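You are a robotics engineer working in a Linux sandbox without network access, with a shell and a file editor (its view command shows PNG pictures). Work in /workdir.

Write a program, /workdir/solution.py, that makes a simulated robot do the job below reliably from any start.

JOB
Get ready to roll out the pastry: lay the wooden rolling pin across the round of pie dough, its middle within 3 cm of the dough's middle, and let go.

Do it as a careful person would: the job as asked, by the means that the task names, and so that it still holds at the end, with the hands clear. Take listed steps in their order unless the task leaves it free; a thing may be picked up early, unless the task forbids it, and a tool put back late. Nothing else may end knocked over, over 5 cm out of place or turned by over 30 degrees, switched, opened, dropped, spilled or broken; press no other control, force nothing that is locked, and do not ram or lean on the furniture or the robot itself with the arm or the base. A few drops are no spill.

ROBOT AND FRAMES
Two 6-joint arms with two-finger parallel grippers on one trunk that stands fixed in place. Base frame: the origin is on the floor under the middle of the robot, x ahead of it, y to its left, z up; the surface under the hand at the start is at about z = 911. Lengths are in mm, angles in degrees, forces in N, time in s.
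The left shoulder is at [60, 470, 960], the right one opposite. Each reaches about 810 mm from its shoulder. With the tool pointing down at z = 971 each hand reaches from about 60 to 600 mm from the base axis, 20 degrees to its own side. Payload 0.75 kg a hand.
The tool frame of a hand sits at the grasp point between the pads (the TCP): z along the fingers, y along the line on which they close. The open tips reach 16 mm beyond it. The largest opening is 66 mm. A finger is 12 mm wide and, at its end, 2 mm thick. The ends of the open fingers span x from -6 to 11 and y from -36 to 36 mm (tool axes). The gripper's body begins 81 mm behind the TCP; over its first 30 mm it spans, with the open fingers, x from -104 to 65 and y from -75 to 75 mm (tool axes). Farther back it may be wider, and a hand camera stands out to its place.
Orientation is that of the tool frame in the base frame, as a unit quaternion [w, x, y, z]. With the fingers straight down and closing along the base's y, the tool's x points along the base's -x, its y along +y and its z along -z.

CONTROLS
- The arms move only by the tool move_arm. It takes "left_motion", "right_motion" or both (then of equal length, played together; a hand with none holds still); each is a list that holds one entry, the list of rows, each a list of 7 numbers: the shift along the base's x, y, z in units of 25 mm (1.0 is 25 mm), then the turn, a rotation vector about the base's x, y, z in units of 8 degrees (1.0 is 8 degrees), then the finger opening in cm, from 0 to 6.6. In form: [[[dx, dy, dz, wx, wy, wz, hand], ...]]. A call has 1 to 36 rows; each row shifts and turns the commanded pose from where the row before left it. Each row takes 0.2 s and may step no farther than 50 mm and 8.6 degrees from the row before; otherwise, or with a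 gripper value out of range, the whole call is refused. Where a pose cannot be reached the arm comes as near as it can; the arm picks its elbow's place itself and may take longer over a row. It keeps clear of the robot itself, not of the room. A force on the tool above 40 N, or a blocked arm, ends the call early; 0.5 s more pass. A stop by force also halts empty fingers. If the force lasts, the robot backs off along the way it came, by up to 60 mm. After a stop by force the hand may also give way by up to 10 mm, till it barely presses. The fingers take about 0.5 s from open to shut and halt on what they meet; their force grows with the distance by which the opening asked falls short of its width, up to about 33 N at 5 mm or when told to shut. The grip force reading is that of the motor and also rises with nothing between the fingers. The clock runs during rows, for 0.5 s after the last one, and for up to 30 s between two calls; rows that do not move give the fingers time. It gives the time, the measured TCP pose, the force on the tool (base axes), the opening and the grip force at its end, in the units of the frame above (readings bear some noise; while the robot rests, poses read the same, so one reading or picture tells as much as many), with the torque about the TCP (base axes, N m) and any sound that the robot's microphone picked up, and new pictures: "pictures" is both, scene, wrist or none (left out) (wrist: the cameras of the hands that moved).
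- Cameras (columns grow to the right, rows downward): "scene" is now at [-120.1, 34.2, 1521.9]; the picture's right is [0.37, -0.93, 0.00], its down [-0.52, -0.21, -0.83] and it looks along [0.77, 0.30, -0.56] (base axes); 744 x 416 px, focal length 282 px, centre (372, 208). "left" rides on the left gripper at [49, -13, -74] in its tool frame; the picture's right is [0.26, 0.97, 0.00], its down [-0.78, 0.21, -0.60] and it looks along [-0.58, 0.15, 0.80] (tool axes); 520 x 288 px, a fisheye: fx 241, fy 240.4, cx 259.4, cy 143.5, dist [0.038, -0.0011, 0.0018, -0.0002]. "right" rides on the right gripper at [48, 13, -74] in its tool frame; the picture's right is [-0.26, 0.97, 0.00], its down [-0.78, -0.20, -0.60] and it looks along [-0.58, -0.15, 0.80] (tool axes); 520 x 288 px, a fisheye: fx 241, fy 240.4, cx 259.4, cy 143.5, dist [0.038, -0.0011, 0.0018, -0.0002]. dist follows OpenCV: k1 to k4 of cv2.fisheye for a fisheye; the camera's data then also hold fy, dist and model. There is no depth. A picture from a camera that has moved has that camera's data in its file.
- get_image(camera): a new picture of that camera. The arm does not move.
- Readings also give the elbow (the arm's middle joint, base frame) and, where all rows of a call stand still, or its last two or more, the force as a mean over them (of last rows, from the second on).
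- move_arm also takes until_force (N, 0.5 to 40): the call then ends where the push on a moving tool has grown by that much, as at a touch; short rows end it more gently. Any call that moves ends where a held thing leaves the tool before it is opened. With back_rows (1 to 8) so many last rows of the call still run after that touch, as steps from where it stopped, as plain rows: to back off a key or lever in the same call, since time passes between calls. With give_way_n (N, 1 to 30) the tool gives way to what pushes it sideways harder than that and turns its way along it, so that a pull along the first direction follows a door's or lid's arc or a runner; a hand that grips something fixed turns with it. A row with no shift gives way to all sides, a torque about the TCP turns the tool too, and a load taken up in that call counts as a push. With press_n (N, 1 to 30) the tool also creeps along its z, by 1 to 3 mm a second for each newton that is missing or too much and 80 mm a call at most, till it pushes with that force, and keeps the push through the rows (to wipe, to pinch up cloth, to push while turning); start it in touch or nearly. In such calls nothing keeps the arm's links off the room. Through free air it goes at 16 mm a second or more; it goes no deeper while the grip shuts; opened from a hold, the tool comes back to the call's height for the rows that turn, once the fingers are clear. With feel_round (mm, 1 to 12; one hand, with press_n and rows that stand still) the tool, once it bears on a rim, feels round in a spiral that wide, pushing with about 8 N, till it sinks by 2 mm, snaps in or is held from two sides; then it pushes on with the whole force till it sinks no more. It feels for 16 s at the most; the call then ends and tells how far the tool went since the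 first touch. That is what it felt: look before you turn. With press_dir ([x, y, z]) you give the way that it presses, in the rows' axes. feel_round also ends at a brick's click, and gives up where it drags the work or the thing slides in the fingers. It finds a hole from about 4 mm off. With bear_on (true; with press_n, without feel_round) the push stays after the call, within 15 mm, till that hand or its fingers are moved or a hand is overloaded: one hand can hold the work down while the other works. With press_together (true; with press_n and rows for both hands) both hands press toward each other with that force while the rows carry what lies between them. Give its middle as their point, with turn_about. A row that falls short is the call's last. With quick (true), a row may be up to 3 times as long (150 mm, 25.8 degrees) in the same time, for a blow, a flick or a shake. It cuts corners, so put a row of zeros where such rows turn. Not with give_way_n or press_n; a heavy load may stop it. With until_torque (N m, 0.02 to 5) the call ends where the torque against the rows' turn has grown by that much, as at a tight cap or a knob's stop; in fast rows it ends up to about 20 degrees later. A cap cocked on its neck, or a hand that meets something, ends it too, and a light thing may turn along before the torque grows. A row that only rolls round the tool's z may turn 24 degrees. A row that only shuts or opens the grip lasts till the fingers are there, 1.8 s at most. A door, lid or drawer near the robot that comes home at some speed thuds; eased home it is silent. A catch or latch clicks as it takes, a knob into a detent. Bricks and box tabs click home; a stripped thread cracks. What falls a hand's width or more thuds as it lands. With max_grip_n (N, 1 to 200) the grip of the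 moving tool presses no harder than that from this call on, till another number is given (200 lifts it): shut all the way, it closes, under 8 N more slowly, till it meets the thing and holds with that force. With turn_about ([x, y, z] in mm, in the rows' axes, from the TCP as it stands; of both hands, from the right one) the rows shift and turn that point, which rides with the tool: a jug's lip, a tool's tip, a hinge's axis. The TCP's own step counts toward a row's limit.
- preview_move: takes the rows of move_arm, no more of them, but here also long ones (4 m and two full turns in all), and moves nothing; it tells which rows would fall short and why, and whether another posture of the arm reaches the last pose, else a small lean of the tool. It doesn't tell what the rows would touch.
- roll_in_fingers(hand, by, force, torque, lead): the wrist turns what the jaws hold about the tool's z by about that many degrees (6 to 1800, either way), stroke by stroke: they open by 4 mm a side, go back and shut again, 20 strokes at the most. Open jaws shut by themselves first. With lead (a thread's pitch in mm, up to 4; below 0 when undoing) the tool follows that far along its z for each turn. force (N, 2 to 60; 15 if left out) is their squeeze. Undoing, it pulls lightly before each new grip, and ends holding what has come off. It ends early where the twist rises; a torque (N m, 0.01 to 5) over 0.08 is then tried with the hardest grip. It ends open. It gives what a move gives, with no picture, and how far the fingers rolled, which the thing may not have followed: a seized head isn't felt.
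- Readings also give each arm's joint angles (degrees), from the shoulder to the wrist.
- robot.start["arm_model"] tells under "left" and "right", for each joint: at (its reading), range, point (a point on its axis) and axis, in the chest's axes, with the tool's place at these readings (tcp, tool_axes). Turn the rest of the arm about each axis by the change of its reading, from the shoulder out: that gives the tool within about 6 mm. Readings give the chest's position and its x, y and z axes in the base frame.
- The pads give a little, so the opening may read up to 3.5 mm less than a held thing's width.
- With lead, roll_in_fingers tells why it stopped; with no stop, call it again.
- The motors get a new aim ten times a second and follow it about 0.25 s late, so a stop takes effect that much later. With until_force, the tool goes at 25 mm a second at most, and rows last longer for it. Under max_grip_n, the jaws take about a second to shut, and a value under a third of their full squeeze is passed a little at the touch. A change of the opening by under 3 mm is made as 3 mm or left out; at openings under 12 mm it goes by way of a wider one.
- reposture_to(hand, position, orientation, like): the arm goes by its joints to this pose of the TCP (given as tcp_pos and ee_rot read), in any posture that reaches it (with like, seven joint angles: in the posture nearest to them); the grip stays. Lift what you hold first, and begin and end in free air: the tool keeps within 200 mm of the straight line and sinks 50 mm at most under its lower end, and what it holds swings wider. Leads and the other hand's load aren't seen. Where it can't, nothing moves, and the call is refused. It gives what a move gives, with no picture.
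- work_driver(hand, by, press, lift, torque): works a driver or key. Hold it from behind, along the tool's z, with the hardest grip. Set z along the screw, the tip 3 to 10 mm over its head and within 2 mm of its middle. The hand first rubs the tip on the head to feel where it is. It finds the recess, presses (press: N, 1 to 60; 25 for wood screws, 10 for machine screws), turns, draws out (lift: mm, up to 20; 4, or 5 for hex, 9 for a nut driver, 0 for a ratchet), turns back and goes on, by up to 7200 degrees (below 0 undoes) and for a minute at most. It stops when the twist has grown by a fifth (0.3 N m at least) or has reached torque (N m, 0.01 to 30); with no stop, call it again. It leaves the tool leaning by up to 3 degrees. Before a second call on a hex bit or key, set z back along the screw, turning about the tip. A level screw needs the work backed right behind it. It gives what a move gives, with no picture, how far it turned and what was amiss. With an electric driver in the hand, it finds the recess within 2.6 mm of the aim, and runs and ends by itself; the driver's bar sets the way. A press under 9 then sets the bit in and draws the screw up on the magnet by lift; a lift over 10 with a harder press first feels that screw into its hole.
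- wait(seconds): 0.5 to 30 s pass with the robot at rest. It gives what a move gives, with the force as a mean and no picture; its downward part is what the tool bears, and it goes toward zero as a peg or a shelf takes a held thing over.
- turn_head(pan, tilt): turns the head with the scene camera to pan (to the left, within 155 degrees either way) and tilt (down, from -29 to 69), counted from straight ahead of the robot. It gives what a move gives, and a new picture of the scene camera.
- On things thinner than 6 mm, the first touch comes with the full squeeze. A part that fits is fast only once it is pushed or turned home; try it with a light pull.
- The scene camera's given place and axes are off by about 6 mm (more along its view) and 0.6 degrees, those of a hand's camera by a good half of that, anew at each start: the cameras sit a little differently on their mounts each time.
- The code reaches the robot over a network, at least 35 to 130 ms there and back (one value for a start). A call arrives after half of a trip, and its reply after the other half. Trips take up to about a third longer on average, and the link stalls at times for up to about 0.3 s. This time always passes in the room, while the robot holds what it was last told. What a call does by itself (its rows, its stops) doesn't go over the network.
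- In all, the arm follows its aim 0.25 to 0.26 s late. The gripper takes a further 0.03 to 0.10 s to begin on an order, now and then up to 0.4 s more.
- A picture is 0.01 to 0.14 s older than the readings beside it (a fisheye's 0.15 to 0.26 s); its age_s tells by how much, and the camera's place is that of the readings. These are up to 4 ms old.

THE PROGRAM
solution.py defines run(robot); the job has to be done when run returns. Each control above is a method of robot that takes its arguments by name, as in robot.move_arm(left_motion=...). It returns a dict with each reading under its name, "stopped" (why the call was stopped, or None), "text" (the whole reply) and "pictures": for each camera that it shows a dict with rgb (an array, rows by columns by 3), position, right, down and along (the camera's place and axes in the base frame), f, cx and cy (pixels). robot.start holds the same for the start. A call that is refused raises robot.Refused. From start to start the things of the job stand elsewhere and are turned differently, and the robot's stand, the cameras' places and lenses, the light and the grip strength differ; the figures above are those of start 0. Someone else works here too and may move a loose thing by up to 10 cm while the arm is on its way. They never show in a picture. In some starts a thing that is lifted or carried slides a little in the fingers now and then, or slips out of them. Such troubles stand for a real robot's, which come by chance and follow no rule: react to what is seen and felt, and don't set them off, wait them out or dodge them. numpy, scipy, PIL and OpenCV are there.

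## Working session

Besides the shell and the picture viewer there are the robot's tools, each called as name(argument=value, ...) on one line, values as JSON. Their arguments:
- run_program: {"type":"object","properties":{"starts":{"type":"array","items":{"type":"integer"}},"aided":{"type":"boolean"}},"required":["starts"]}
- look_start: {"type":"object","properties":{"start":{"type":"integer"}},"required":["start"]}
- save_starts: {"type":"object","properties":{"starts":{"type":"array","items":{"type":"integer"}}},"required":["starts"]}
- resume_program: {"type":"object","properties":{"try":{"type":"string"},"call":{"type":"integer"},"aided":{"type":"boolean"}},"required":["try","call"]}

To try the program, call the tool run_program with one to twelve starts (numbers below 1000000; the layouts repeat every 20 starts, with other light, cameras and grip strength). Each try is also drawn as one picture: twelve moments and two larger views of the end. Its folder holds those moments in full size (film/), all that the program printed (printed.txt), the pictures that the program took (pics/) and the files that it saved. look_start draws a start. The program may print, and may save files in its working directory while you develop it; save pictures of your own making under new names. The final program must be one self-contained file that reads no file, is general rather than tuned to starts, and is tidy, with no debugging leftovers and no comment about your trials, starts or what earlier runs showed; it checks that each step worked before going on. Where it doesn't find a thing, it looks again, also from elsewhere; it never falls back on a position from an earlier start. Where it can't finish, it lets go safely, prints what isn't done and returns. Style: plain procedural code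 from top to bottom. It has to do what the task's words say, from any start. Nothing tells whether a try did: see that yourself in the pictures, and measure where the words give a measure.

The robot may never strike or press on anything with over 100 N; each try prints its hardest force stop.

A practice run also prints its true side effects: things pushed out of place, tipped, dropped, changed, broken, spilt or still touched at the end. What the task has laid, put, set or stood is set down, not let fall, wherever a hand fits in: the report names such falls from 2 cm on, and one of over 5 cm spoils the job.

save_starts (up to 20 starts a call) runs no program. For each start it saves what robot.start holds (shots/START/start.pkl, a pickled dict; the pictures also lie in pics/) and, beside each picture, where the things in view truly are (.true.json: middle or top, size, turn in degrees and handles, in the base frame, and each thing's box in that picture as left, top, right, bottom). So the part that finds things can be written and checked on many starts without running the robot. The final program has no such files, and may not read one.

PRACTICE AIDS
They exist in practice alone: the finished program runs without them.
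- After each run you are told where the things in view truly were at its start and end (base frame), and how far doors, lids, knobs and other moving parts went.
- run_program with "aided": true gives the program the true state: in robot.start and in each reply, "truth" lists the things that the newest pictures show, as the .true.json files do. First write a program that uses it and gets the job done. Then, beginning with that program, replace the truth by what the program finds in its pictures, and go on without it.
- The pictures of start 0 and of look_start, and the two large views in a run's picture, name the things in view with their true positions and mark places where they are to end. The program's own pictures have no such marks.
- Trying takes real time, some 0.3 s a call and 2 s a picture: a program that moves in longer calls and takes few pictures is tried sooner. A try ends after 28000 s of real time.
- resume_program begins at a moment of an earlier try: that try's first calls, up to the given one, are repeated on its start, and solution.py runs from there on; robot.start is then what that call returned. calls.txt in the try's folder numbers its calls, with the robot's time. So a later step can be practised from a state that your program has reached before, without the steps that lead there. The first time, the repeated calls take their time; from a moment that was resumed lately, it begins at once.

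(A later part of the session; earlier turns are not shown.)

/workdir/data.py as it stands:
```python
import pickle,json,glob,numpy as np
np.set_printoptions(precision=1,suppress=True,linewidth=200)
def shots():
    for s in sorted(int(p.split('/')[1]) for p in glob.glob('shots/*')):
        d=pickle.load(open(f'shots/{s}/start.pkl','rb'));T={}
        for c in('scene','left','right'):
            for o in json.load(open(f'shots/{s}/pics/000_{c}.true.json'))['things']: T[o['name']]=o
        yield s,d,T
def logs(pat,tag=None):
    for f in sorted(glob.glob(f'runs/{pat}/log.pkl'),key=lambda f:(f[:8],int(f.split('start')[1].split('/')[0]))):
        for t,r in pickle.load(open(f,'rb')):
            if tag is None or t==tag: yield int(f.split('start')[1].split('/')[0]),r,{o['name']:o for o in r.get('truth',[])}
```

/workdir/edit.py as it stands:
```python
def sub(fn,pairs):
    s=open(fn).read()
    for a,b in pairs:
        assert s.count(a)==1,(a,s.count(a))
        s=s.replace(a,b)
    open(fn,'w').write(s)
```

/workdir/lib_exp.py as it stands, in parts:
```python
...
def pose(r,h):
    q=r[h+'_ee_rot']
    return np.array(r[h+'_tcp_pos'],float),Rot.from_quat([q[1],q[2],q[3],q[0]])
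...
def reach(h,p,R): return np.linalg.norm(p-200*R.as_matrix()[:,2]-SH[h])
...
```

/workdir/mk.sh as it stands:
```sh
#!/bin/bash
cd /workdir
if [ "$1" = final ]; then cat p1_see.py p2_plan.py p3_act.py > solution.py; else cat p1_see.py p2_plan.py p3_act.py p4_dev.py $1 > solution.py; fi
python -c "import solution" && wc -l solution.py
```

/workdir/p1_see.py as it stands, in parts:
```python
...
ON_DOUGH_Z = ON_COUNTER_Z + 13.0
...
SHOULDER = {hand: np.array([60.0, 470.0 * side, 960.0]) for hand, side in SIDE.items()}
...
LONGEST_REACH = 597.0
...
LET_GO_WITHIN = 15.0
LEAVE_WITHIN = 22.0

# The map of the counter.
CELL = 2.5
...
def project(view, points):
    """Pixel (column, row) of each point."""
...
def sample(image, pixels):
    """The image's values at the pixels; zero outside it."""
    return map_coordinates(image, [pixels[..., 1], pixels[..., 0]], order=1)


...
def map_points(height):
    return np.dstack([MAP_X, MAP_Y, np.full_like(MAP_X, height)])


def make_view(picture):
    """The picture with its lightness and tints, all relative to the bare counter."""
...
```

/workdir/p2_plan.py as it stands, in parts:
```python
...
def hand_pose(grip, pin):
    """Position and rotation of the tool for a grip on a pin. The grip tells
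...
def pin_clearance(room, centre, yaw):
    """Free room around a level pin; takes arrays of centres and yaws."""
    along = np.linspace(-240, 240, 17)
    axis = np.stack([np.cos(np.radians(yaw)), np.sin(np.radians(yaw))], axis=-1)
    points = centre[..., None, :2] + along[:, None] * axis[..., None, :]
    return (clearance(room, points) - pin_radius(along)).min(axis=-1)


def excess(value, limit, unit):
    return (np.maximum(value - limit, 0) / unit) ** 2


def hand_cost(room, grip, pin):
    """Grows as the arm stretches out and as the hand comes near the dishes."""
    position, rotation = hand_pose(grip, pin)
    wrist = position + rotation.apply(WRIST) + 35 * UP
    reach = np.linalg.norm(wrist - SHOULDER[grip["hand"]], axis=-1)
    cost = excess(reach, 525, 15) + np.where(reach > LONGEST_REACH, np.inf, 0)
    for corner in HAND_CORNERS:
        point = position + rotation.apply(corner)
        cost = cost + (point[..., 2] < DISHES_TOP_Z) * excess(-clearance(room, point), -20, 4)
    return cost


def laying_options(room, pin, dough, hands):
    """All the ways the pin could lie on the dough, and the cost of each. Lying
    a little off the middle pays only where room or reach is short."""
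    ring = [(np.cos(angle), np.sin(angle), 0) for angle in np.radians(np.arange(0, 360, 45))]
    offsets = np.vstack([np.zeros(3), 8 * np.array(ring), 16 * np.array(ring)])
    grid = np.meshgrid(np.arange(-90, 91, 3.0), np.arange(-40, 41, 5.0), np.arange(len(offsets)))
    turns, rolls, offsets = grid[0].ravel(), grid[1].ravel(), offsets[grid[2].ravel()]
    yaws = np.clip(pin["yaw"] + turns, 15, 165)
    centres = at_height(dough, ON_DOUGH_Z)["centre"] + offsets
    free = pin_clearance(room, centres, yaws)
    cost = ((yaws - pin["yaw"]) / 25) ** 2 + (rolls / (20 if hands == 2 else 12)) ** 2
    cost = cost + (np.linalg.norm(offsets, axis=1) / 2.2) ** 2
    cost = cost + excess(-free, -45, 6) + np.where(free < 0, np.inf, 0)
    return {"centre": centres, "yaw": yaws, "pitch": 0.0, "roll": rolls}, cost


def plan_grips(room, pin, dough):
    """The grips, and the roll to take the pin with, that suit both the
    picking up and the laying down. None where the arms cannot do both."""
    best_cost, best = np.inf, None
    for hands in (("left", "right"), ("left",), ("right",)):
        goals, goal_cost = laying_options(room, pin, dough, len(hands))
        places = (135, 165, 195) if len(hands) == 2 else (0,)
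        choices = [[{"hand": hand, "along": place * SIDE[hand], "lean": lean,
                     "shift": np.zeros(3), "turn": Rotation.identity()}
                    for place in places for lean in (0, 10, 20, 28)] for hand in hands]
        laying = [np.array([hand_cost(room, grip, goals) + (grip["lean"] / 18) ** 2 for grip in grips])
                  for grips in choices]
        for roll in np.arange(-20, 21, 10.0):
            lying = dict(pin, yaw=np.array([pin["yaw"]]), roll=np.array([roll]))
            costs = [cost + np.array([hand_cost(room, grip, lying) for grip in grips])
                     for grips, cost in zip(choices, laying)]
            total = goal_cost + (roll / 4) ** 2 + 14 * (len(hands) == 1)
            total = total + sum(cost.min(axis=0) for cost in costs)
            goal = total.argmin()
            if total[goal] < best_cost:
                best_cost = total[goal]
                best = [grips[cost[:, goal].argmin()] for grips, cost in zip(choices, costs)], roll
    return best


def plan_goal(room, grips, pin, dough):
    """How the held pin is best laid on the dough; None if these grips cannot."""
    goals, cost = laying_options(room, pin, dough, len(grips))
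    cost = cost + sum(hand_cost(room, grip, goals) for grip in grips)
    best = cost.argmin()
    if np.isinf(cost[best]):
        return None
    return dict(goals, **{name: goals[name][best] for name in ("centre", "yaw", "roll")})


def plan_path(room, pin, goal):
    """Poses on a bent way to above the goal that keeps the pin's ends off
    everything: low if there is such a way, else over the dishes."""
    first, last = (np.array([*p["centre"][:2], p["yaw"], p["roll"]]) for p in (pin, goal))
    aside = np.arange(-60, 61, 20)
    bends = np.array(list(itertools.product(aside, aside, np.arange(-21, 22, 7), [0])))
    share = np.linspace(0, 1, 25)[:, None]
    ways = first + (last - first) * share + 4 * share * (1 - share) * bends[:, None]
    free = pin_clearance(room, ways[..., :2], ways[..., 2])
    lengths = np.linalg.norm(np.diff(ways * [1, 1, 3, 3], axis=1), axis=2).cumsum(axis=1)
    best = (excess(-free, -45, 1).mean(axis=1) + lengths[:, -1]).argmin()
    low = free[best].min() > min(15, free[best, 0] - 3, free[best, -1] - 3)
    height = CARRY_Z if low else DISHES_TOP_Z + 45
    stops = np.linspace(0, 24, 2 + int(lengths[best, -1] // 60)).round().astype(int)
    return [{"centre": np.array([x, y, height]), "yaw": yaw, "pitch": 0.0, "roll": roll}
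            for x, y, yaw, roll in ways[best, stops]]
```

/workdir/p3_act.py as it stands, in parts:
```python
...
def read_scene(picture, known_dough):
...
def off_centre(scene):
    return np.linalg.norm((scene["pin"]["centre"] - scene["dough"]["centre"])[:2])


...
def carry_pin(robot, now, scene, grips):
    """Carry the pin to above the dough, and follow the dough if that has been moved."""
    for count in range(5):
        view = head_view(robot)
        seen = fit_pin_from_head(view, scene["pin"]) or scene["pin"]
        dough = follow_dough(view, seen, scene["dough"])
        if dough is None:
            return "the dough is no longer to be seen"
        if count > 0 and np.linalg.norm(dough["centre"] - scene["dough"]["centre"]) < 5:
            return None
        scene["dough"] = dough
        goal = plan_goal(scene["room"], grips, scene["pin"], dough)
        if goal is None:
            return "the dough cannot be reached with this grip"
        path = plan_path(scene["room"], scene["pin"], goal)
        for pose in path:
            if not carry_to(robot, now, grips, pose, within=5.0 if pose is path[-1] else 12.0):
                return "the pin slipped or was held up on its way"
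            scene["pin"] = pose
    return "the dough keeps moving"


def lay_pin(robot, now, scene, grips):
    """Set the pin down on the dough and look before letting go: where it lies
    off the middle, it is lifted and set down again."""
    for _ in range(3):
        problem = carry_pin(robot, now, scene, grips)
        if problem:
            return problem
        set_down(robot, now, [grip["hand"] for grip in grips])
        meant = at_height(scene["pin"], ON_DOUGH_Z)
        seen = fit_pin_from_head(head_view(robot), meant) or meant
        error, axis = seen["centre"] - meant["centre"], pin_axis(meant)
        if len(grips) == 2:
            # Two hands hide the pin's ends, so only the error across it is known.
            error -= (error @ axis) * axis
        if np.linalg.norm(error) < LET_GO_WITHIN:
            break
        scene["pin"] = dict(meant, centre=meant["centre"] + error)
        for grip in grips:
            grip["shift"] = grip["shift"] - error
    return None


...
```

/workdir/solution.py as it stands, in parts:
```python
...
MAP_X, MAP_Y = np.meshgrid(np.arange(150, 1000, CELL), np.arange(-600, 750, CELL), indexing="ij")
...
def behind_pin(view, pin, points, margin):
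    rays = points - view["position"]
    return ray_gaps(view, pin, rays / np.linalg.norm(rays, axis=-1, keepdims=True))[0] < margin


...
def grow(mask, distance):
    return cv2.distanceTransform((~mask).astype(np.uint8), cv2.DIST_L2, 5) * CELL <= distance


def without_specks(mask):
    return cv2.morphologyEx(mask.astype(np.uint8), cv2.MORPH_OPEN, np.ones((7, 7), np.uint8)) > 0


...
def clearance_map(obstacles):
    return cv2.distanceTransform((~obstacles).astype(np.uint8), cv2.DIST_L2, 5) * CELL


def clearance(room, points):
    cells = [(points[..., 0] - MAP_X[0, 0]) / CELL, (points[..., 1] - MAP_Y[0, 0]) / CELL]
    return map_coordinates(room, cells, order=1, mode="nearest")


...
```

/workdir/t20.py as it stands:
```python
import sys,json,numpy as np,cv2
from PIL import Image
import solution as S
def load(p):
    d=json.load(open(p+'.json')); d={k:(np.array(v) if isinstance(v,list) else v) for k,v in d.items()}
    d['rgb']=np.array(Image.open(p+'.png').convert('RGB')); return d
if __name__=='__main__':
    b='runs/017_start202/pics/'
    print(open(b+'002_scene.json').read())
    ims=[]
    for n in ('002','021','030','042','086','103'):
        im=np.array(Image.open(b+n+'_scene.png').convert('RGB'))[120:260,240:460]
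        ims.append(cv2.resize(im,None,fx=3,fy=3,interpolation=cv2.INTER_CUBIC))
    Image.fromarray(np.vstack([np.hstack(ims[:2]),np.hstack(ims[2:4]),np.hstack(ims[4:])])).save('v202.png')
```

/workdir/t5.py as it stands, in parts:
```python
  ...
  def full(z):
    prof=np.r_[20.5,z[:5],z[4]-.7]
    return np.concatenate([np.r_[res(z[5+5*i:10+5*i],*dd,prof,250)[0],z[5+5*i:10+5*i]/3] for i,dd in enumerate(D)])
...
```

```bash
cd /workdir && cat > t35.py <<'EOF'
import glob,pickle,numpy as np,sys
from lib_exp import pose,reach
rows=[]
for fn in sorted(glob.glob(f'runs/{sys.argv[1]}/log.pkl')):
    L=pickle.load(open(fn,'rb'))
    for i,(t,r) in enumerate(L):
        for h in('left','right'):
            if h+'_motion' in r.get('_args',{}):
                p,R=pose(r,h); rows.append((reach(h,p,R),np.linalg.norm(r[h+'_contact_force']),bool(r['stopped'] and h in r['stopped'] and '40 N' in r['stopped']),r[h+'_joint angles'][3]))
                if rows[-1][2]: print(fn,i,t,h,round(rows[-1][0]),r[h+'_joint angles'])
    if '025_start681' in fn:
        for i in(18,19,20): print(L[i][1]['text'][:500].replace('\n',' | '),reach('right',*pose(L[i][1],'right')),reach('right',*L[i][1]['_loc']['targets']['right']))
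    if '025_start641' in fn: print(L[27][1]['stopped'],L[27][1]['_loc']['scene']['dough']['centre'],L[31][1]['_loc']['scene']['pin'])
A=np.array(rows)
for lo in range(460,610,10):
    k=(A[:,0]>=lo)&(A[:,0]<lo+10)
    if k.any(): print(lo,k.sum(),np.percentile(A[k,1],[50,90,100]).round(),int(A[k,2].sum()),A[k,3].mean().round())
EOF
python t35.py '0[12]*'
```

```text
runs/014_start43/log.pkl 111 carry_pin/carry_to/move left 572 [0.4, 43.4, 0.0, 49.4, 3.1, 50.3, -108.4]
runs/014_start43/log.pkl 113 carry_pin/carry_to/move left 572 [0.3, 43.4, 0.0, 49.6, 3.4, 50.2, -108.3]
runs/018_start218/log.pkl 27 carry_pin/carry_to/move left 595 [26.2, 51.3, 0.0, 32.8, 17.3, 59.2, -111.9]
runs/018_start218/log.pkl 34 let_go/move left 582 [25.9, 49.1, 0.0, 43.3, 19.4, 52.2, -115.2]
runs/019_start68/log.pkl 67 run/lay_pin/carry_pin/carry_to/move left 576 [20.8, 44.5, 0.0, 47.4, 24.0, 75.0, -86.6]
runs/025_start618/log.pkl 23 lay_pin/carry_pin/carry_to/move left 587 [26.3, 49.6, 0.0, 39.6, 18.9, 55.8, -112.4]
runs/025_start618/log.pkl 25 lay_pin/carry_pin/carry_to/move left 587 [26.2, 49.2, 0.0, 39.8, 18.9, 56.7, -112.2]
runs/025_start641/log.pkl 27 lay_pin/carry_pin/carry_to/move right 595 [30.9, 51.2, 0.0, 33.2, -10.1, 59.6, -72.1]
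runs/025_start641/log.pkl 32 lay_pin/set_down/hold_still right 591 [29.0, 51.1, 0.0, 36.2, -10.4, 55.4, -70.7]
stopped in row 4 (right hand): the force on the tool passed its limit at 40 N (the readings are from after the stop); the commanded pose is now the measured one [635.  -42.5 921.5] {'centre': array([623.7, -31.2, 971. ]), 'yaw': np.float64(105.82060922615646), 'pitch': 0.0, 'roll': np.float64(-40.0)}
time_s: 28.8 | left_tcp_pos: [473.7, 199.6, 979.3] | left_ee_rot: [0.263, 0.605, 0.75, -0.052] | left_contact_force: [-13.2, 7.7, -4.0] | left_moment: [0.12, 0.44, -0.24] | left_opening: 36.0 | left_gripper_force: 25.0 | left_joint angles: [28.9, 10.2, 0.0, 98.1, 15.7, 43.5, -57.7] | left_elbow: [158.0, 416.2, 1244.8] | right_tcp_pos: [590.1, -164.6, 973.9] | right_ee_rot: [-0.09, 0.791, -0.601, 0.068] | right_contact_force: [-14.4, -6.5, -4.2] | right_moment: [0.37, -0.26, -0.1] | right_opening: 36.0 | right_gripper_force 605.564784221464 607.4153634148358
time_s: 29.5 | left_tcp_pos: [479.8, 197.7, 977.2] | left_ee_rot: [0.263, 0.604, 0.751, -0.039] | left_contact_force: [-15.1, 9.5, -4.6] | left_moment: [0.16, 0.67, -0.43] | left_opening: 36.3 | left_gripper_force: 25.0 | left_joint angles: [29.4, 11.2, 0.0, 97.1, 13.3, 42.9, -55.7] | left_elbow: [161.8, 413.1, 1243.0] | right_tcp_pos: [592.3, -167.9, 973.6] | right_ee_rot: [-0.089, 0.79, -0.602, 0.071] | right_contact_force: [-7.3, -3.2, -1.3] | right_moment: [0.3, -0.39, -0.13] | right_opening: 36.0 | right_gripper_force 605.5570917052511 637.936273935683
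time_s: 30.3 | left_tcp_pos: [486.7, 196.7, 976.6] | left_ee_rot: [0.27, 0.599, 0.753, -0.029] | left_contact_force: [-16.0, 9.7, -4.3] | left_moment: [0.13, 0.61, -0.48] | left_opening: 36.3 | left_gripper_force: 24.7 | left_joint angles: [29.5, 12.0, 0.0, 96.2, 11.9, 41.9, -54.3] | left_elbow: [165.0, 411.1, 1241.0] | right_tcp_pos: [595.3, -171.0, 972.9] | right_ee_rot: [-0.09, 0.788, -0.605, 0.073] | right_contact_force: [-6.3, -2.6, -1.4] | right_moment: [0.23, -0.18, -0.22] | right_opening: 36.0 | right_gripper_force 605.6443258244375 637.9290014428096
460 341 [10. 17. 24.] 0 91.0
470 206 [11. 19. 22.] 0 88.0
480 224 [10. 19. 24.] 0 85.0
490 240 [12. 20. 25.] 0 82.0
500 363 [12. 21. 25.] 0 78.0
510 456 [10. 22. 27.] 0 75.0
520 404 [14. 24. 29.] 0 71.0
530 238 [17. 27. 31.] 0 67.0
540 156 [18. 28. 33.] 0 63.0
550 156 [13. 29. 34.] 0 59.0
560 102 [26. 32. 37.] 0 53.0
570 105 [19. 33. 38.] 3 48.0
580 79 [25. 35. 40.] 3 42.0
590 51 [31. 37. 40.] 3 33.0
600 43 [ 8. 19. 27.] 0 15.0
```

```bash
cd /workdir && cat > t36.py <<'EOF'
from t20 import *
import pickle
from lib_exp import pose
ims=[]
for fn,i,h in (('025_start681',0,'left'),('025_start681',0,'right'),('025_start641',14+4,'left'),('025_start641',35,'left'),('025_start618',17,'right'),('025_start618',30,'right')):
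    r=pickle.load(open(f'runs/{fn}/log.pkl','rb'))
    L=r; pic=L[i][1]['pictures']['scene']; rr=[x for t,x in L[:i+1] if h+'_tcp_pos' in x][-1]
    pic={k:(np.array(v) if isinstance(v,list) else v) for k,v in pic.items()}
    p,R=pose(rr,h); c=S.project(pic,p+R.apply([0,0,-70])).astype(int)
    im=np.pad((255*(pic['rgb']/255)**0.55).astype(np.uint8),((70,70),(70,70),(0,0)))[c[1]+15:c[1]+125,c[0]+10:c[0]+130]
    im=cv2.resize(im,None,fx=4,fy=4,interpolation=cv2.INTER_CUBIC)
    for q,col in (((0,75,-81),(255,0,0)),((0,-75,-81),(255,0,0)),((65,0,-81),(0,255,0)),((-104,0,-96),(0,100,255)),((0,0,0),(255,255,0))):
        u=(S.project(pic,p+R.apply(q))-c+[60.5,55.5])*4
        cv2.circle(im,tuple(int(x) for x in u),4,col,-1)
    ims.append(im)
Image.fromarray(np.vstack([np.hstack(ims[:3]),np.hstack(ims[3:])])).save('vgrip.png')
EOF
python t36.py
```

```text
(no output)
```

View /workdir/vgrip.png

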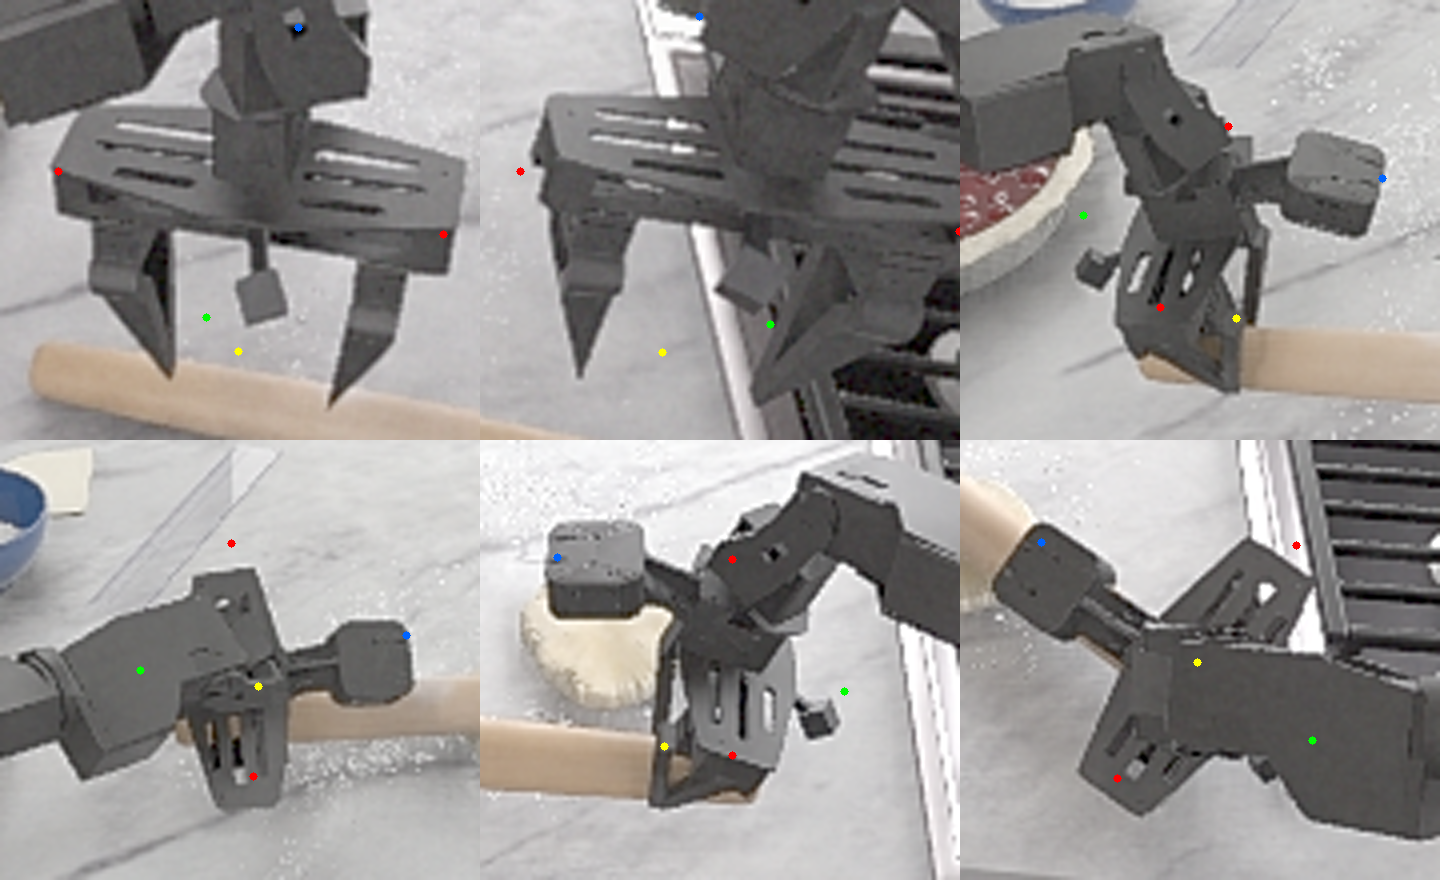

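```bash
cd /workdir && python - <<'EOF'
from edit import sub
sub('p1_see.py',[('LEAVE_WITHIN = 22.0\n','LEAVE_WITHIN = 22.0\nIMPOSSIBLE = 1e5\n')])
sub('p2_plan.py',[
('''    cost = excess(reach, 525, 15) + np.where(reach > LONGEST_REACH, np.inf, 0)
''','''    cost = excess(reach, 525, 15) + excess(reach, 555, 5) + IMPOSSIBLE * (reach > LONGEST_REACH)
'''),
('np.arange(-40, 41, 5.0)','np.arange(-50, 21, 5.0)'),
('''+ np.where(free < 0, np.inf, 0)''','''+ IMPOSSIBLE * (free < 0)'''),
('''    best_cost, best = np.inf, None
''','''    best_cost, best = IMPOSSIBLE, None
'''),
('''    if np.isinf(cost[best]):''','''    if cost[best] >= IMPOSSIBLE:'''),
('''def plan_path(room, pin, goal):
    """Poses on a bent way to above the goal that keeps the pin's ends off
    everything: low if there is such a way, else over the dishes."""
''','''def plan_path(room, grips, pin, goal):
    """Poses on a bent way to above the goal that stays in the arms' reach and keeps
    the pin's ends off everything: low if there is such a way, else over the dishes."""
'''),
('''np.arange(-21, 22, 7), [0])))''','''np.arange(-21, 22, 7), [0, -10])))'''),
('''    best = (excess(-free, -45, 1).mean(axis=1) + lengths[:, -1]).argmin()
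''','''    x, y, yaw, roll = ways.reshape(-1, 4).T
    poses = {"centre": np.c_[x, y, np.full_like(x, ON_DOUGH_Z)], "yaw": yaw, "roll": roll}
    cost = excess(-free, -45, 6) + sum(hand_cost(room, grip, poses) for grip in grips).reshape(free.shape)
    best = (cost.mean(axis=1) + lengths[:, -1] / 36).argmin()
'''),
])
sub('p3_act.py',[
('plan_path(scene["room"], scene["pin"], goal)','plan_path(scene["room"], grips, scene["pin"], goal)'),
('''        if np.linalg.norm(error) < LET_GO_WITHIN:
            break
        scene["pin"] = dict(meant, centre=meant["centre"] + error)
''','''        scene["pin"] = dict(meant, centre=meant["centre"] + error)
        if off_centre(scene) < LET_GO_WITHIN or np.linalg.norm(error) < 5:
            break
'''),
])
EOF
./mk.sh final; awk 'length>110' solution.py
cat > t32.py <<'EOF'
from t20 import *
import glob,time,sys
from multiprocessing import Pool
def rch(g,p):
    pos,R=S.hand_pose(g,p); return np.linalg.norm(pos+R.apply(S.WRIST)+8*S.UP-S.SHOULDER[g['hand']])
def one(fn):
    pic=load(fn[:-4]); k=int(fn.split('start')[1].split('/')[0])
    sc=S.read_scene(pic,None)
    if sc is None: return k%20,f'{k} none'
    pin,d,room=sc['pin'],sc['dough'],sc['room']; s=f'{k%20:2d} {k:7d} {d["centre"][:2]}'
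    t=time.time();pl=S.plan_grips(room,pin,d);t=time.time()-t
    if pl is None: return k%20,s+' X'
    g,r=pl; p=dict(pin,roll=r); t2=time.time(); goal=S.plan_goal(room,g,p,d); path=S.plan_path(room,g,p,goal); t2=time.time()-t2
    fr=lambda q:S.pin_clearance(room,q['centre'],np.array([q['yaw']]))[0]
    s+=' | '+' '.join(f"{x['hand'][0]}{abs(x['along'])}/{x['lean']}" for x in g)+f" r{r:.0f} y{goal['yaw']:.0f} r{goal['roll']:.0f} off{(goal['centre']-d['centre'])[:2].round()} free{fr(goal):.0f}"+('' if path[0]['centre'][2]<980 else ' HIGH')
    s+=f" reach{[round(rch(x,path[-1])) for x in g]} pathmax{[round(max(rch(x,q) for q in path)) for x in g]} free{[round(fr(q)) for q in path]} minroll{min(q['roll'] for q in path):.0f}"
    return k%20,s+f' {t:.1f}s {t2:.1f}s'
if __name__=='__main__':
    fs=[f for p in sys.argv[1:] for f in glob.glob(f'runs/{p}/pics/002_scene.png')]
    for k,s in sorted(Pool().map(one,fs)): print(s)
EOF
python t32.py '02[234]*' 017_start201 018_start214 018_start218
```

```text
769 solution.py
 0    4400 [575.  127.5] | l135/0 r195/28 r0 y77 r-30 off[0. 0.] free83 reach[522, 525] pathmax[522, 525] free[94, 90, 71, 68, 83] minroll-30 2.3s 0.3s
 1     201 [667.5 -55. ] | l195/20 r195/10 r0 y103 r-50 off[0. 8.] free8 reach[521, 554] pathmax[521, 554] free[38, 69, 84, 80, 72, 45, 8] minroll-50 2.5s 0.4s
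 1     601 [657.5 -57.5] | l195/20 r165/0 r0 y111 r-50 off[0. 0.] free18 reach[517, 571] pathmax[517, 571] free[32, 57, 75, 83, 80, 66, 39, 18] minroll-50 2.4s 0.4s
 1     621 [682.5 -57.5] | l195/28 r195/10 r0 y99 r-50 off[0. 0.] free23 reach[531, 553] pathmax[531, 553] free[48, 65, 70, 67, 54, 39, 23] minroll-50 2.4s 0.4s
 1     641 [635.  -42.5] | l195/10 r135/0 r0 y118 r-50 off[0. 0.] free27 reach[528, 573] pathmax[528, 573] free[29, 54, 73, 77, 73, 62, 39, 27] minroll-50 3.1s 0.3s
 1     661 [665. -45.] | l195/20 r195/10 r0 y103 r-50 off[0. 0.] free25 reach[518, 552] pathmax[518, 552] free[46, 61, 68, 65, 54, 45, 25] minroll-50 2.7s 0.5s
 1     681 [672.5 -52.5] | l195/20 r195/0 r0 y107 r-50 off[0. 0.] free27 reach[525, 574] pathmax[525, 574] free[25, 47, 65, 74, 70, 59, 33, 27] minroll-50 2.7s 0.4s
 1    5401 [665. -55.] | l195/20 r195/10 r0 y104 r-50 off[0. 8.] free7 reach[518, 558] pathmax[518, 558] free[38, 67, 82, 83, 69, 45, 7] minroll-50 2.7s 0.4s
 1    5401 [665. -55.] | l195/20 r195/10 r0 y104 r-50 off[0. 8.] free7 reach[518, 558] pathmax[518, 558] free[38, 67, 82, 83, 71, 45, 7] minroll-50 2.9s 0.4s
 2    6402 [582.5 180. ] | l0/28 r0 y137 r-5 off[0. 0.] free46 reach[541] pathmax[541] free[33, 47, 48, 49, 48, 46] minroll-5 2.7s 0.2s
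 3    7403 [445.   87.5] | l135/0 r195/0 r0 y67 r-10 off[0. 0.] free44 reach[522, 529] pathmax[522, 529] free[24, 51, 58, 50, 44] minroll-10 2.6s 0.4s
 4    8404 [487.5  90. ] | l195/0 r195/10 r0 y76 r-10 off[0. 0.] free51 reach[526, 531] pathmax[526, 531] free[36, 41, 56, 51] minroll-10 2.4s 0.3s
 5    9405 [587.5 205. ] | l0/28 r0 y138 r-5 off[0. 0.] free44 reach[535] pathmax[535] free[63, 74, 59, 50, 45, 44] minroll-5 2.4s 0.2s
 6   10406 [540.   27.5] | l195/0 r195/10 r0 y87 r-20 off[0. 0.] free59 reach[531, 527] pathmax[531, 527] free[42, 44, 61, 70, 59] minroll-20 2.6s 0.4s
 7   11407 [600.  117.5] | l135/0 r195/28 r0 y48 r-50 off[0. 0.] free35 reach[554, 542] pathmax[554, 542] free[39, 47, 53, 52, 53, 50, 46, 35] minroll-50 2.4s 0.4s
 8   12408 [587.5 180. ] | l135/0 r195/20 r0 y81 r-50 off[0. 0.] free50 reach[443, 555] pathmax[498, 555] free[37, 57, 72, 61, 45, 50] minroll-50 2.4s 0.4s
 9   13409 [570.  95.] | l135/0 r195/20 r0 y55 r-45 off[0. 0.] free41 reach[530, 520] pathmax[530, 520] free[59, 50, 46, 47, 47, 46, 41] minroll-45 2.7s 0.5s
10    7310 [572.5  72.5] | l195/0 r195/20 r0 y84 r-25 off[0. 0.] free45 reach[529, 534] pathmax[529, 534] free[32, 60, 68, 57, 46, 45] minroll-25 2.3s 0.3s
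11   15311 [552.5 257.5] | l0/20 r0 y138 r0 off[0. 0.] free45 reach[518] pathmax[518] free[73, 66, 51, 44, 45] minroll0 2.4s 0.2s
12   48312 [527.5 175. ] | l135/0 r195/28 r0 y52 r-30 off[0. 0.] free37 reach[525, 552] pathmax[525, 552] free[89, 64, 43, 48, 55, 37] minroll-30 2.3s 0.3s
13   90313 [437.5  30. ] | l195/0 r195/0 r0 y71 r-10 off[0. 0.] free42 reach[522, 486] pathmax[522, 519] free[39, 50, 74, 64, 42] minroll-10 2.4s 0.3s
14     214 [655.  -52.5] | l195/10 r195/10 r0 y99 r-50 off[0. 0.] free45 reach[539, 530] pathmax[539, 530] free[47, 53, 46, 42, 46, 45, 45] minroll-50 2.6s 0.4s
14     614 [667.5 -60. ] | l195/20 r195/10 r0 y99 r-50 off[0. 0.] free34 reach[533, 537] pathmax[533, 537] free[49, 57, 50, 49, 54, 45, 34] minroll-50 2.7s 0.4s
14  123314 [652.5 -52.5] | l195/10 r195/0 r0 y98 r-50 off[0. 0.] free47 reach[538, 531] pathmax[538, 531] free[58, 50, 50, 45, 42, 44, 47] minroll-50 2.5s 0.4s
15  250315 [462.5 105. ] | l135/0 r195/10 r0 y78 r-10 off[0. 0.] free82 reach[507, 528] pathmax[507, 528] free[29, 50, 72, 82] minroll-10 2.2s 0.3s
16  377316 [530. 110.] | l135/0 r195/20 r0 y78 r-20 off[0. 0.] free67 reach[525, 526] pathmax[525, 526] free[35, 56, 54, 54, 67, 67] minroll-20 2.7s 0.4s
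17  504317 [447.5 192.5] | l135/0 r195/28 r0 y75 r-5 off[0. 0.] free87 reach[484, 528] pathmax[484, 528] free[43, 45, 60, 87] minroll-5 2.4s 0.4s
18     218 [567.5  15. ] | l135/0 r195/28 r0 y48 r-50 off[0. 0.] free38 reach[562, 441] pathmax[562, 526] free[22, 58, 80, 65, 54, 44, 38] minroll-50 3.0s 0.4s
18     618 [547.5  17.5] | l135/0 r195/20 r0 y44 r-50 off[0. 0.] free42 reach[555, 477] pathmax[555, 539] free[13, 52, 73, 61, 53, 47, 42] minroll-50 2.8s 0.5s
18  731318 [557.5  12.5] | l135/0 r195/20 r0 y49 r-50 off[0. 0.] free31 reach[553, 461] pathmax[553, 542] free[14, 66, 89, 80, 69, 51, 31] minroll-50 2.6s 0.4s
19  968319 [637.5 165. ] | l135/0 r195/28 r0 y75 r-50 off[0. 0.] free48 reach[504, 555] pathmax[504, 555] free[73, 81, 94, 79, 70, 78, 61, 48] minroll-50 2.4s 0.4s
```

```bash
cd /workdir && python - <<'EOF'
from edit import sub
sub('p2_plan.py',[
('''def hand_cost(room, grip, pin):
    """Grows as the arm stretches out and as the hand comes near the dishes."""
''','''def hand_cost(room, grip, pin, spare_reach=0.0):
    """Grows as the arm stretches out and as the hand comes near the dishes."""
'''),
('''    cost = excess(reach, 525, 15) + excess(reach, 555, 5) + IMPOSSIBLE * (reach > LONGEST_REACH)
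''','''    cost = excess(reach, 525, 15) + excess(reach + spare_reach, 555, 5) + IMPOSSIBLE * (reach > LONGEST_REACH)
'''),
('''        point = position + rotation.apply(corner)
''','''        point = position - grip["shift"] + rotation.apply(corner)
'''),
('axis=1) / 2.2) ** 2','axis=1) / 2.7) ** 2'),
('''        laying = [np.array([hand_cost(room, grip, goals) + (grip["lean"] / 18) ** 2 for grip in grips])
                  for grips in choices]
''','''        # The dough may lie farther off than the head camera tells, so some reach is spared.
        laying = [np.array([hand_cost(room, grip, goals, spare_reach=15) + (grip["lean"] / 18) ** 2
                            for grip in grips]) for grips in choices]
'''),
])
EOF
./mk.sh final; awk 'length>110' solution.py
python t32.py '02[234]*' 017_start201 018_start214 018_start218 | sed 's/free\[[^]]*\]//; s/minroll.*//'
```

```text
770 solution.py
 0    4400 [575.  127.5] | l135/0 r195/28 r0 y77 r-30 off[0. 0.] free83 reach[522, 525] pathmax[522, 525]  
 1     201 [667.5 -55. ] | l195/20 r195/10 r0 y103 r-50 off[0. 8.] free8 reach[521, 554] pathmax[521, 554]  
 1     601 [657.5 -57.5] | l195/10 r195/10 r0 y108 r-50 off[0. 8.] free14 reach[538, 565] pathmax[538, 565]  
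 1     621 [682.5 -57.5] | l195/28 r195/10 r0 y99 r-50 off[0. 0.] free23 reach[531, 553] pathmax[531, 553]  
 1     641 [635.  -42.5] | l195/10 r195/0 r0 y115 r-50 off[-6.  6.] free19 reach[516, 564] pathmax[516, 564]  
 1     661 [665. -45.] | l195/20 r195/10 r0 y103 r-50 off[0. 0.] free25 reach[518, 552] pathmax[518, 552]  
 1     681 [672.5 -52.5] | l195/20 r195/0 r0 y107 r-50 off[0. 0.] free27 reach[525, 574] pathmax[525, 574]  
 1    5401 [665. -55.] | l195/20 r195/10 r0 y104 r-50 off[0. 8.] free7 reach[518, 558] pathmax[518, 558]  
 1    5401 [665. -55.] | l195/20 r195/10 r0 y104 r-50 off[0. 8.] free7 reach[518, 558] pathmax[518, 558]  
 2    6402 [582.5 180. ] | l0/28 r0 y137 r-5 off[0. 0.] free46 reach[541] pathmax[541]  
 3    7403 [445.   87.5] | l135/0 r195/0 r0 y67 r-10 off[0. 0.] free44 reach[522, 529] pathmax[522, 529]  
 4    8404 [487.5  90. ] | l195/0 r195/10 r0 y76 r-10 off[0. 0.] free51 reach[526, 531] pathmax[526, 531]  
 5    9405 [587.5 205. ] | l0/28 r0 y138 r-5 off[0. 0.] free44 reach[535] pathmax[535]  
 6   10406 [540.   27.5] | l195/0 r195/10 r0 y87 r-20 off[0. 0.] free59 reach[531, 527] pathmax[531, 527]  
 7   11407 [600.  117.5] | l135/0 r195/28 r0 y48 r-50 off[0. 0.] free35 reach[554, 542] pathmax[554, 542]  
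 8   12408 [587.5 180. ] | l0/28 r0 y120 r-15 off[0. 0.] free47 reach[534] pathmax[534]  
 9   13409 [570.  95.] | l135/0 r195/20 r0 y55 r-45 off[0. 0.] free41 reach[530, 520] pathmax[530, 520]  
10    7310 [572.5  72.5] | l195/0 r195/20 r0 y84 r-25 off[0. 0.] free45 reach[529, 534] pathmax[529, 534]  
11   15311 [552.5 257.5] | l0/20 r0 y138 r0 off[0. 0.] free45 reach[518] pathmax[518]  
12   48312 [527.5 175. ] | l135/0 r195/28 r0 y52 r-30 off[0. 0.] free37 reach[525, 552] pathmax[525, 552]  
13   90313 [437.5  30. ] | l195/0 r195/0 r0 y71 r-10 off[0. 0.] free42 reach[522, 486] pathmax[522, 519]  
14     214 [655.  -52.5] | l195/10 r195/10 r0 y99 r-50 off[0. 0.] free45 reach[539, 530] pathmax[539, 530]  
14     614 [667.5 -60. ] | l195/20 r195/10 r0 y99 r-50 off[0. 0.] free34 reach[533, 537] pathmax[533, 537]  
14  123314 [652.5 -52.5] | l195/10 r195/0 r0 y98 r-50 off[0. 0.] free47 reach[538, 531] pathmax[538, 531]  
15  250315 [462.5 105. ] | l135/0 r195/10 r0 y78 r-10 off[0. 0.] free82 reach[507, 528] pathmax[507, 528]  
16  377316 [530. 110.] | l135/0 r195/20 r0 y78 r-20 off[0. 0.] free67 reach[525, 526] pathmax[525, 526]  
17  504317 [447.5 192.5] | l135/0 r195/28 r0 y75 r-5 off[0. 0.] free87 reach[484, 528] pathmax[484, 528]  
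18     218 [567.5  15. ] | l135/0 r195/28 r0 y48 r-50 off[0. 0.] free38 reach[562, 441] pathmax[562, 526]  
18     618 [547.5  17.5] | l135/0 r195/20 r0 y44 r-50 off[0. 0.] free42 reach[555, 477] pathmax[555, 539]  
18  731318 [557.5  12.5] | l135/0 r195/20 r0 y49 r-50 off[0. 0.] free31 reach[553, 461] pathmax[553, 542]  
19  968319 [637.5 165. ] | l135/0 r195/28 r0 y75 r-50 off[0. 0.] free48 reach[504, 555] pathmax[504, 555]  
```

```bash
cd /workdir && cat > t37.py <<'EOF'
from t20 import *
ims=[]
for k in (681,641,601,661):
    pic=load(f'runs/024_start{k}/pics/002_scene')
    sc=S.read_scene(pic,None)
    pin,d,room=sc['pin'],sc['dough'],sc['room']
    ys=np.arange(88,121,4.0)
    print(k,dict(zip(ys.astype(int).tolist(),S.pin_clearance(room,d['centre'],ys).round().tolist())))
    px=S.project(pic,S.map_points(S.COUNTER_Z+40))
    im=np.dstack([S.sample(pic['rgb'][...,i].astype(float),px) for i in range(3)]).astype(np.uint8)
    im=cv2.resize(im,None,fx=2,fy=2)
    cs,_=cv2.findContours(cv2.resize((room==0).astype(np.uint8),None,fx=2,fy=2),cv2.RETR_LIST,cv2.CHAIN_APPROX_NONE)
    cv2.drawContours(im,cs,-1,(255,0,0),1)
    c=lambda p:(int((p[1]+600)/1.25),int((p[0]-150)/1.25))
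    cv2.circle(im,c(d['centre']),200,(255,255,0),1)
    ims.append(im[120:620,120:560][::-1,::-1])
Image.fromarray(np.vstack([np.hstack(ims[:2]),np.hstack(ims[2:])])).save('vmap.png')
EOF
python t37.py
```

```text
681 {88: -16.0, 92: -13.0, 96: -10.0, 100: -3.0, 104: 12.0, 108: 28.0, 112: 37.0, 116: 43.0, 120: 53.0}
641 {88: -13.0, 92: -13.0, 96: -12.0, 100: -10.0, 104: -6.0, 108: -2.0, 112: 8.0, 116: 20.0, 120: 35.0}
601 {88: -11.0, 92: -11.0, 96: -10.0, 100: -5.0, 104: -1.0, 108: 7.0, 112: 21.0, 116: 37.0, 120: 47.0}
661 {88: 8.0, 92: 17.0, 96: 18.0, 100: 22.0, 104: 26.0, 108: 31.0, 112: 40.0, 116: 50.0, 120: 62.0}
```

View /workdir/vmap.png

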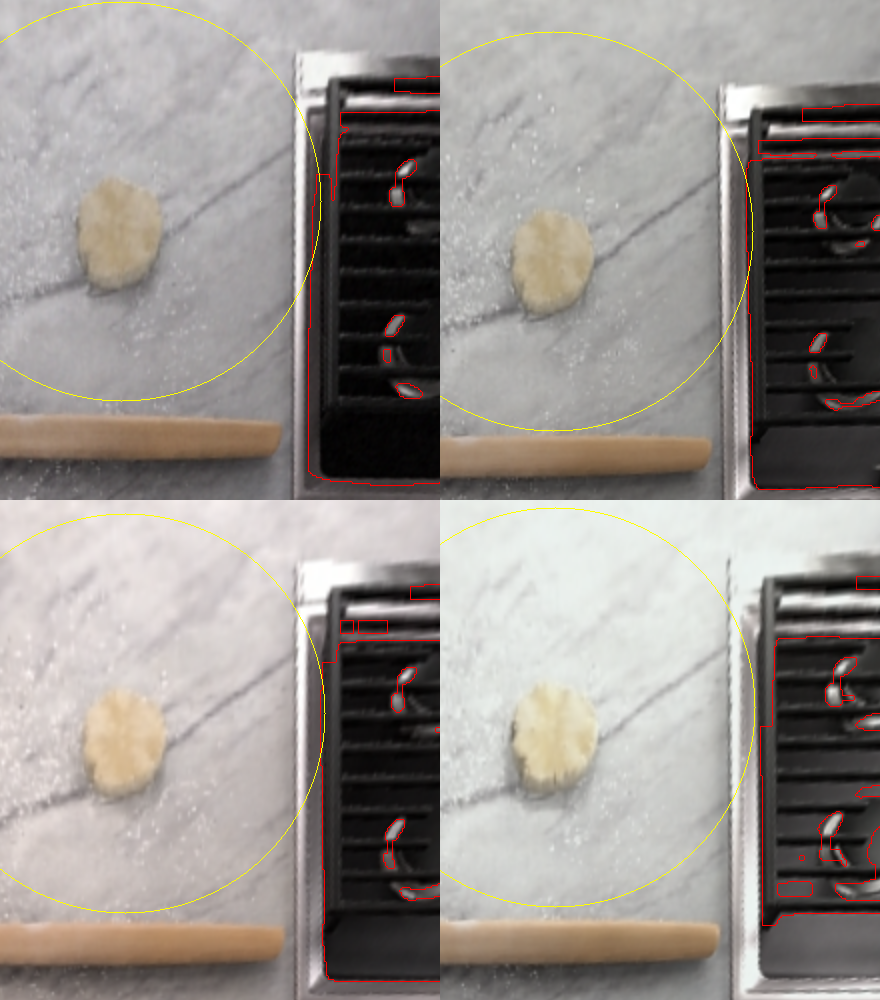

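```bash
cd /workdir && cat > t38.py <<'EOF'
from t20 import *
from data import shots
import glob,pickle
from multiprocessing import Pool
G={};D={}
for s,d,T in shots():
    for n,o in (('hob grate',(0,0)),('oven mode dial',(400,-22)),('baking unit top drawer',(143,-624)),('front left hob knob',(236,44))):
        if n in T: G[s%20]=np.array(T[n]['centre'][:2])+o
    if 'pie dough' in T: D[s%20]=np.array(T['pie dough']['centre'][:2])
def one(fn):
    pic=load(fn[:-4]); k=int(fn.split('start')[1].split('/')[0])
    sc=S.read_scene(pic,None)
    return sc and (k,pic,sc['pin'],sc['dough'],G.get(k%20),D[k%20])
if __name__=='__main__':
    fs={int(f.split('start')[1].split('/')[0]):f for f in sorted(glob.glob('runs/0[12]*/pics/002_scene.png')) if f[5:8]>='014'}
    R=[r for r in Pool().map(one,list(fs.values())) if r]
    pickle.dump(R,open('hob.pkl','wb')); print(len(R),{k:(D[k][1]-G[k][1]-176) for k in sorted(G)})
EOF
python t38.py
cat > t39.py <<'EOF'
from t20 import *
import pickle
R=pickle.load(open('hob.pkl','rb'))
ys=np.arange(-60,61,5.)
print('      ',' '.join('%3d'%y for y in ys))
out=[]
for k,pic,pin,d,g,dt in R:
    if g is None: continue
    v=S.make_view(pic); e=d['centre'][:2]-dt
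    X,Y=np.meshgrid(g[0]+e[0]+np.arange(-150,151,5.),g[1]+176+e[1]+ys,indexing='ij')
    L=S.sample(v['light'],S.project(v,np.dstack([X,Y,np.full_like(X,950)])))
    out.append((np.median(L[:,:8]),k,np.median(L,0)))
for m,k,p in sorted(out,key=lambda t:t[0])[::3]: print('%6d'%k,' '.join('%3d'%(100*x) for x in p))
EOF
python t39.py
```

```text
86 {0: np.float64(335.0), 1: np.float64(258.0), 2: np.float64(389.0), 3: np.float64(285.0), 4: np.float64(297.0), 5: np.float64(451.0), 6: np.float64(327.0), 7: np.float64(224.0), 8: np.float64(387.0), 9: np.float64(247.0), 10: np.float64(286.0), 11: np.float64(457.0), 12: np.float64(441.0), 13: np.float64(283.0), 14: np.float64(302.0), 15: np.float64(355.0), 16: np.float64(364.0), 17: np.float64(347.0), 18: np.float64(228.0), 19: np.float64(424.0)}
       -60 -55 -50 -45 -40 -35 -30 -25 -20 -15 -10  -5   0   5  10  15  20  25  30  35  40  45  50  55  60
   681  11  11  11  12  12  11  12  12  12  24  34  38  28  21  30  35  42  46 106 147 112  80  91  93  96
   306  11  11  11  12  12  13  13  13  14  15  26  34  32  26  25  35  40  42  74 124 128  89  87  91  93
377316  11  12  13  12  12  13  13  13  13  14  30  38  35  30  39  43  46  49  96 128  98  82  89  92  95
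   213  13  13  14  14  14  14  15  15  17  28  38  38  30  45  55  56  62  89 121 113  88  91  94  96  98
   207  14  14  14  14  15  15  15  15  15  20  37  43  37  51  68  61 107 130 113  83  87  91  95  97  98
    66  15  15  15  15  15  15  15  15  15  15  21  30  35  33  29  43  52  52  58  89 126 114  86  86  90
    64  15  15  15  15  16  16  15  16  18  36  54  45  39  59  57  63  81 133 136  96  89  94  97 101 103
   201  16  16  15  16  15  16  16  15  16  23  29  32  28  28  54  56  56  62  83 113  95  76  84  87  91
   231  16  15  16  16  16  16  17  17  17  17  19  33  50  41  44  59  61  65  86 137 130  87  92  95  98
731318  16  16  16  15  15  16  16  16  15  17  32  41  39  46  69  65  73  86 116 135  99  85  89  93  97
   200  16  16  16  17  17  17  18  18  18  19  35  56  47  44  64  65  69  82 120 121  90  91  95  98 101
    43  17  17  18  17  18  17  17  18  18  30  42  40  43  78  74  74  92 119 138 105  82  88  91  94  96
   303  16  17  17  18  18  18  18  19  19  23  44  52  41  59  72  72  80 104 142 126  89  91  95  99 103
  5401  19  18  18  18  18  18  18  17  16  18  24  27  30  27  34  62  62  62  65  78 102  84  78  84  87
    41  18  18  18  18  18  18  18  19  21  38  46  38  25  40  62  64  65  81 110 109  83  87  94  96  98
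968319  19  19  18  19  19  19  19  19  18  28  45  44  28  51  81  76  82  98 142 135  74  85  89  95  99
   211  19  19  19  18  19  19  20  20  23  43  56  42  59  79  78  86 100 137 137  96  90  95  97 101 104
 48312  19  19  20  20  19  19  19  19  23  38  44  35  36  73  77  77  86 111 131 110  80  85  89  94  98
   228  20  19  19  19  19  20  20  21  23  24  28  48  60  47  44  53  61  68 102 136 123 100  98 101 104
  6402  20  20  20  21  21  20  19  19  19  33  55  49  43  74  79  80  92 128 141 111  91  95  98 102 105
    61  20  20  20  21  21  20  20  20  21  22  31  43  44  31  37  68  73  72  82 110 111  88  88  93  95
    63  19  20  20  21  21  21  22  22  23  33  60  57  40  59  67  75  83 125 130 106  94  98 101 105 108
    45  23  23  23  22  20  20  20  22  35  43  40  33  66  84  79  84  96 128 122  87  87  91  95  99 102
   308  21  21  21  21  21  21  21  24  39  57  50  50  79  81  82  92 114 120 103  88  92  96 101 104 106
504317  20  21  20  20  22  23  23  24  24  25  39  62  53  48  65  80  76  98 107 100  93  97  98 100 102
    58  22  22  23  23  23  23  23  24  37  60  56  41  70  76  79  87 117 128 114  91  98 100 105 109 111
   222  20  23  23  23  24  24  25  26  26  28  48  80  63  46  54  69  79  89 126 126 102 106 109 113 115
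   301  26  26  25  25  25  25  24  24  24  30  33  34  30  34  81  90  84  85  83 110 107  77  84  87  91
   214  30  28  28  28  28  28  28  27  27  27  27  32  40  43  32  28  53  74  74  76 100 126 113  79  89
```

```bash
cd /workdir && cat > t40.py <<'EOF'
from t20 import *
import pickle
from solution import *
R=pickle.load(open('hob.pkl','rb'))
close=lambda m,n:cv2.morphologyEx(m.astype(np.uint8),cv2.MORPH_CLOSE,np.ones((n,n),np.uint8))>0
def rules(light,other):
    d=other&(light<0.4)&(MAP_X>300)
    yield 'old',without_specks(d)
    lv=np.median(light[d&(light>0)])
    for f in(1.4,1.6,1.8):
        m=other&(light<f*lv)&(MAP_X>300)
        yield f'x{f}',grow(without_specks(m),12)
        yield f'x{f}c',grow(close(without_specks(m),25),12)
    for a in(0.08,0.11,0.14):
        m=other&(light<lv+a)&(MAP_X>300)
        yield f'+{a}',grow(without_specks(m),12)
        yield f'+{a}c',grow(close(without_specks(m),25),12)
res={}
for k,pic,pin,d,g,dt in R:
    v=make_view(pic); e=d['centre'][:2]-dt
    points=map_points(950.5); light=gaussian_filter(sample(v['light'],project(v,points)),1.5)
    other=~behind_pin(v,pin,points,10)
    for n,m in rules(light,other):
        room=clearance_map(m&(MAP_Y<g[1]+260))
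        P=np.c_[g[0]+e[0]+np.arange(-200,161,20.),np.full(19,g[1]+176+e[1]+40)]
        res.setdefault(n,[]).append(40-clearance(room,P))
for n,a in res.items():
    a=np.array(a); print(n,'mean %.1f between %.1f within %.1f'%(a.mean(),a.mean(1).std(),a.std(1).mean()),np.percentile(a,[0,1,5,50,95,99,100]).round(),np.median(a,0).round()[[0,1,2,9,-3,-2,-1]])
EOF
python t40.py
```

```text
old mean -5.5 between 8.4 within 8.0 [-36. -33. -24.  -6.  14.  20.  24.] [  1.   0.  -0.  -4. -14. -19. -28.]
x1.4 mean -1.2 between 7.8 within 7.3 [-51. -27. -18.  -2.  18.  24.  27.] [  9.   7.   4.  -3.  -8. -12. -21.]
x1.4c mean -1.2 between 7.8 within 7.3 [-51. -27. -18.  -2.  18.  24.  27.] [  9.   7.   4.  -3.  -8. -12. -21.]
x1.6 mean 2.1 between 8.3 within 7.2 [-29. -23. -15.   0.  22.  26.  30.] [ 10.   8.   7.   0.  -6. -10. -18.]
x1.6c mean 2.1 between 8.3 within 7.2 [-29. -23. -15.   0.  22.  26.  30.] [ 10.   8.   8.   0.  -6. -10. -18.]
x1.8 mean 5.0 between 8.8 within 6.9 [-28. -21. -13.   5.  24.  28.  32.] [ 11.  10.  10.   4.  -4.  -8. -15.]
x1.8c mean 5.1 between 8.8 within 6.9 [-28. -21. -13.   5.  24.  28.  32.] [ 11.  10.  10.   4.  -4.  -8. -15.]
+0.08 mean -2.4 between 7.0 within 7.3 [-55. -28. -18.  -3.  18.  22.  24.] [  9.   6.   2.  -4.  -8. -12. -21.]
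+0.08c mean -2.3 between 7.0 within 7.4 [-55. -28. -18.  -3.  18.  22.  24.] [  9.   6.   3.  -4.  -8. -12. -21.]
+0.11 mean 0.1 between 7.6 within 7.3 [-43. -25. -16.  -1.  20.  24.  27.] [ 10.   7.   6.  -2.  -7. -11. -19.]
+0.11c mean 0.2 between 7.6 within 7.4 [-43. -25. -16.  -1.  20.  24.  27.] [ 10.   8.   6.  -2.  -7. -11. -19.]
+0.14 mean 2.2 between 7.9 within 7.4 [-28. -23. -14.   2.  22.  27.  30.] [ 10.   9.   8.   2.  -6. -10. -19.]
+0.14c mean 2.3 between 7.9 within 7.4 [-28. -23. -14.   2.  22.  27.  30.] [ 10.   9.   8.   2.  -6. -10. -19.]
```

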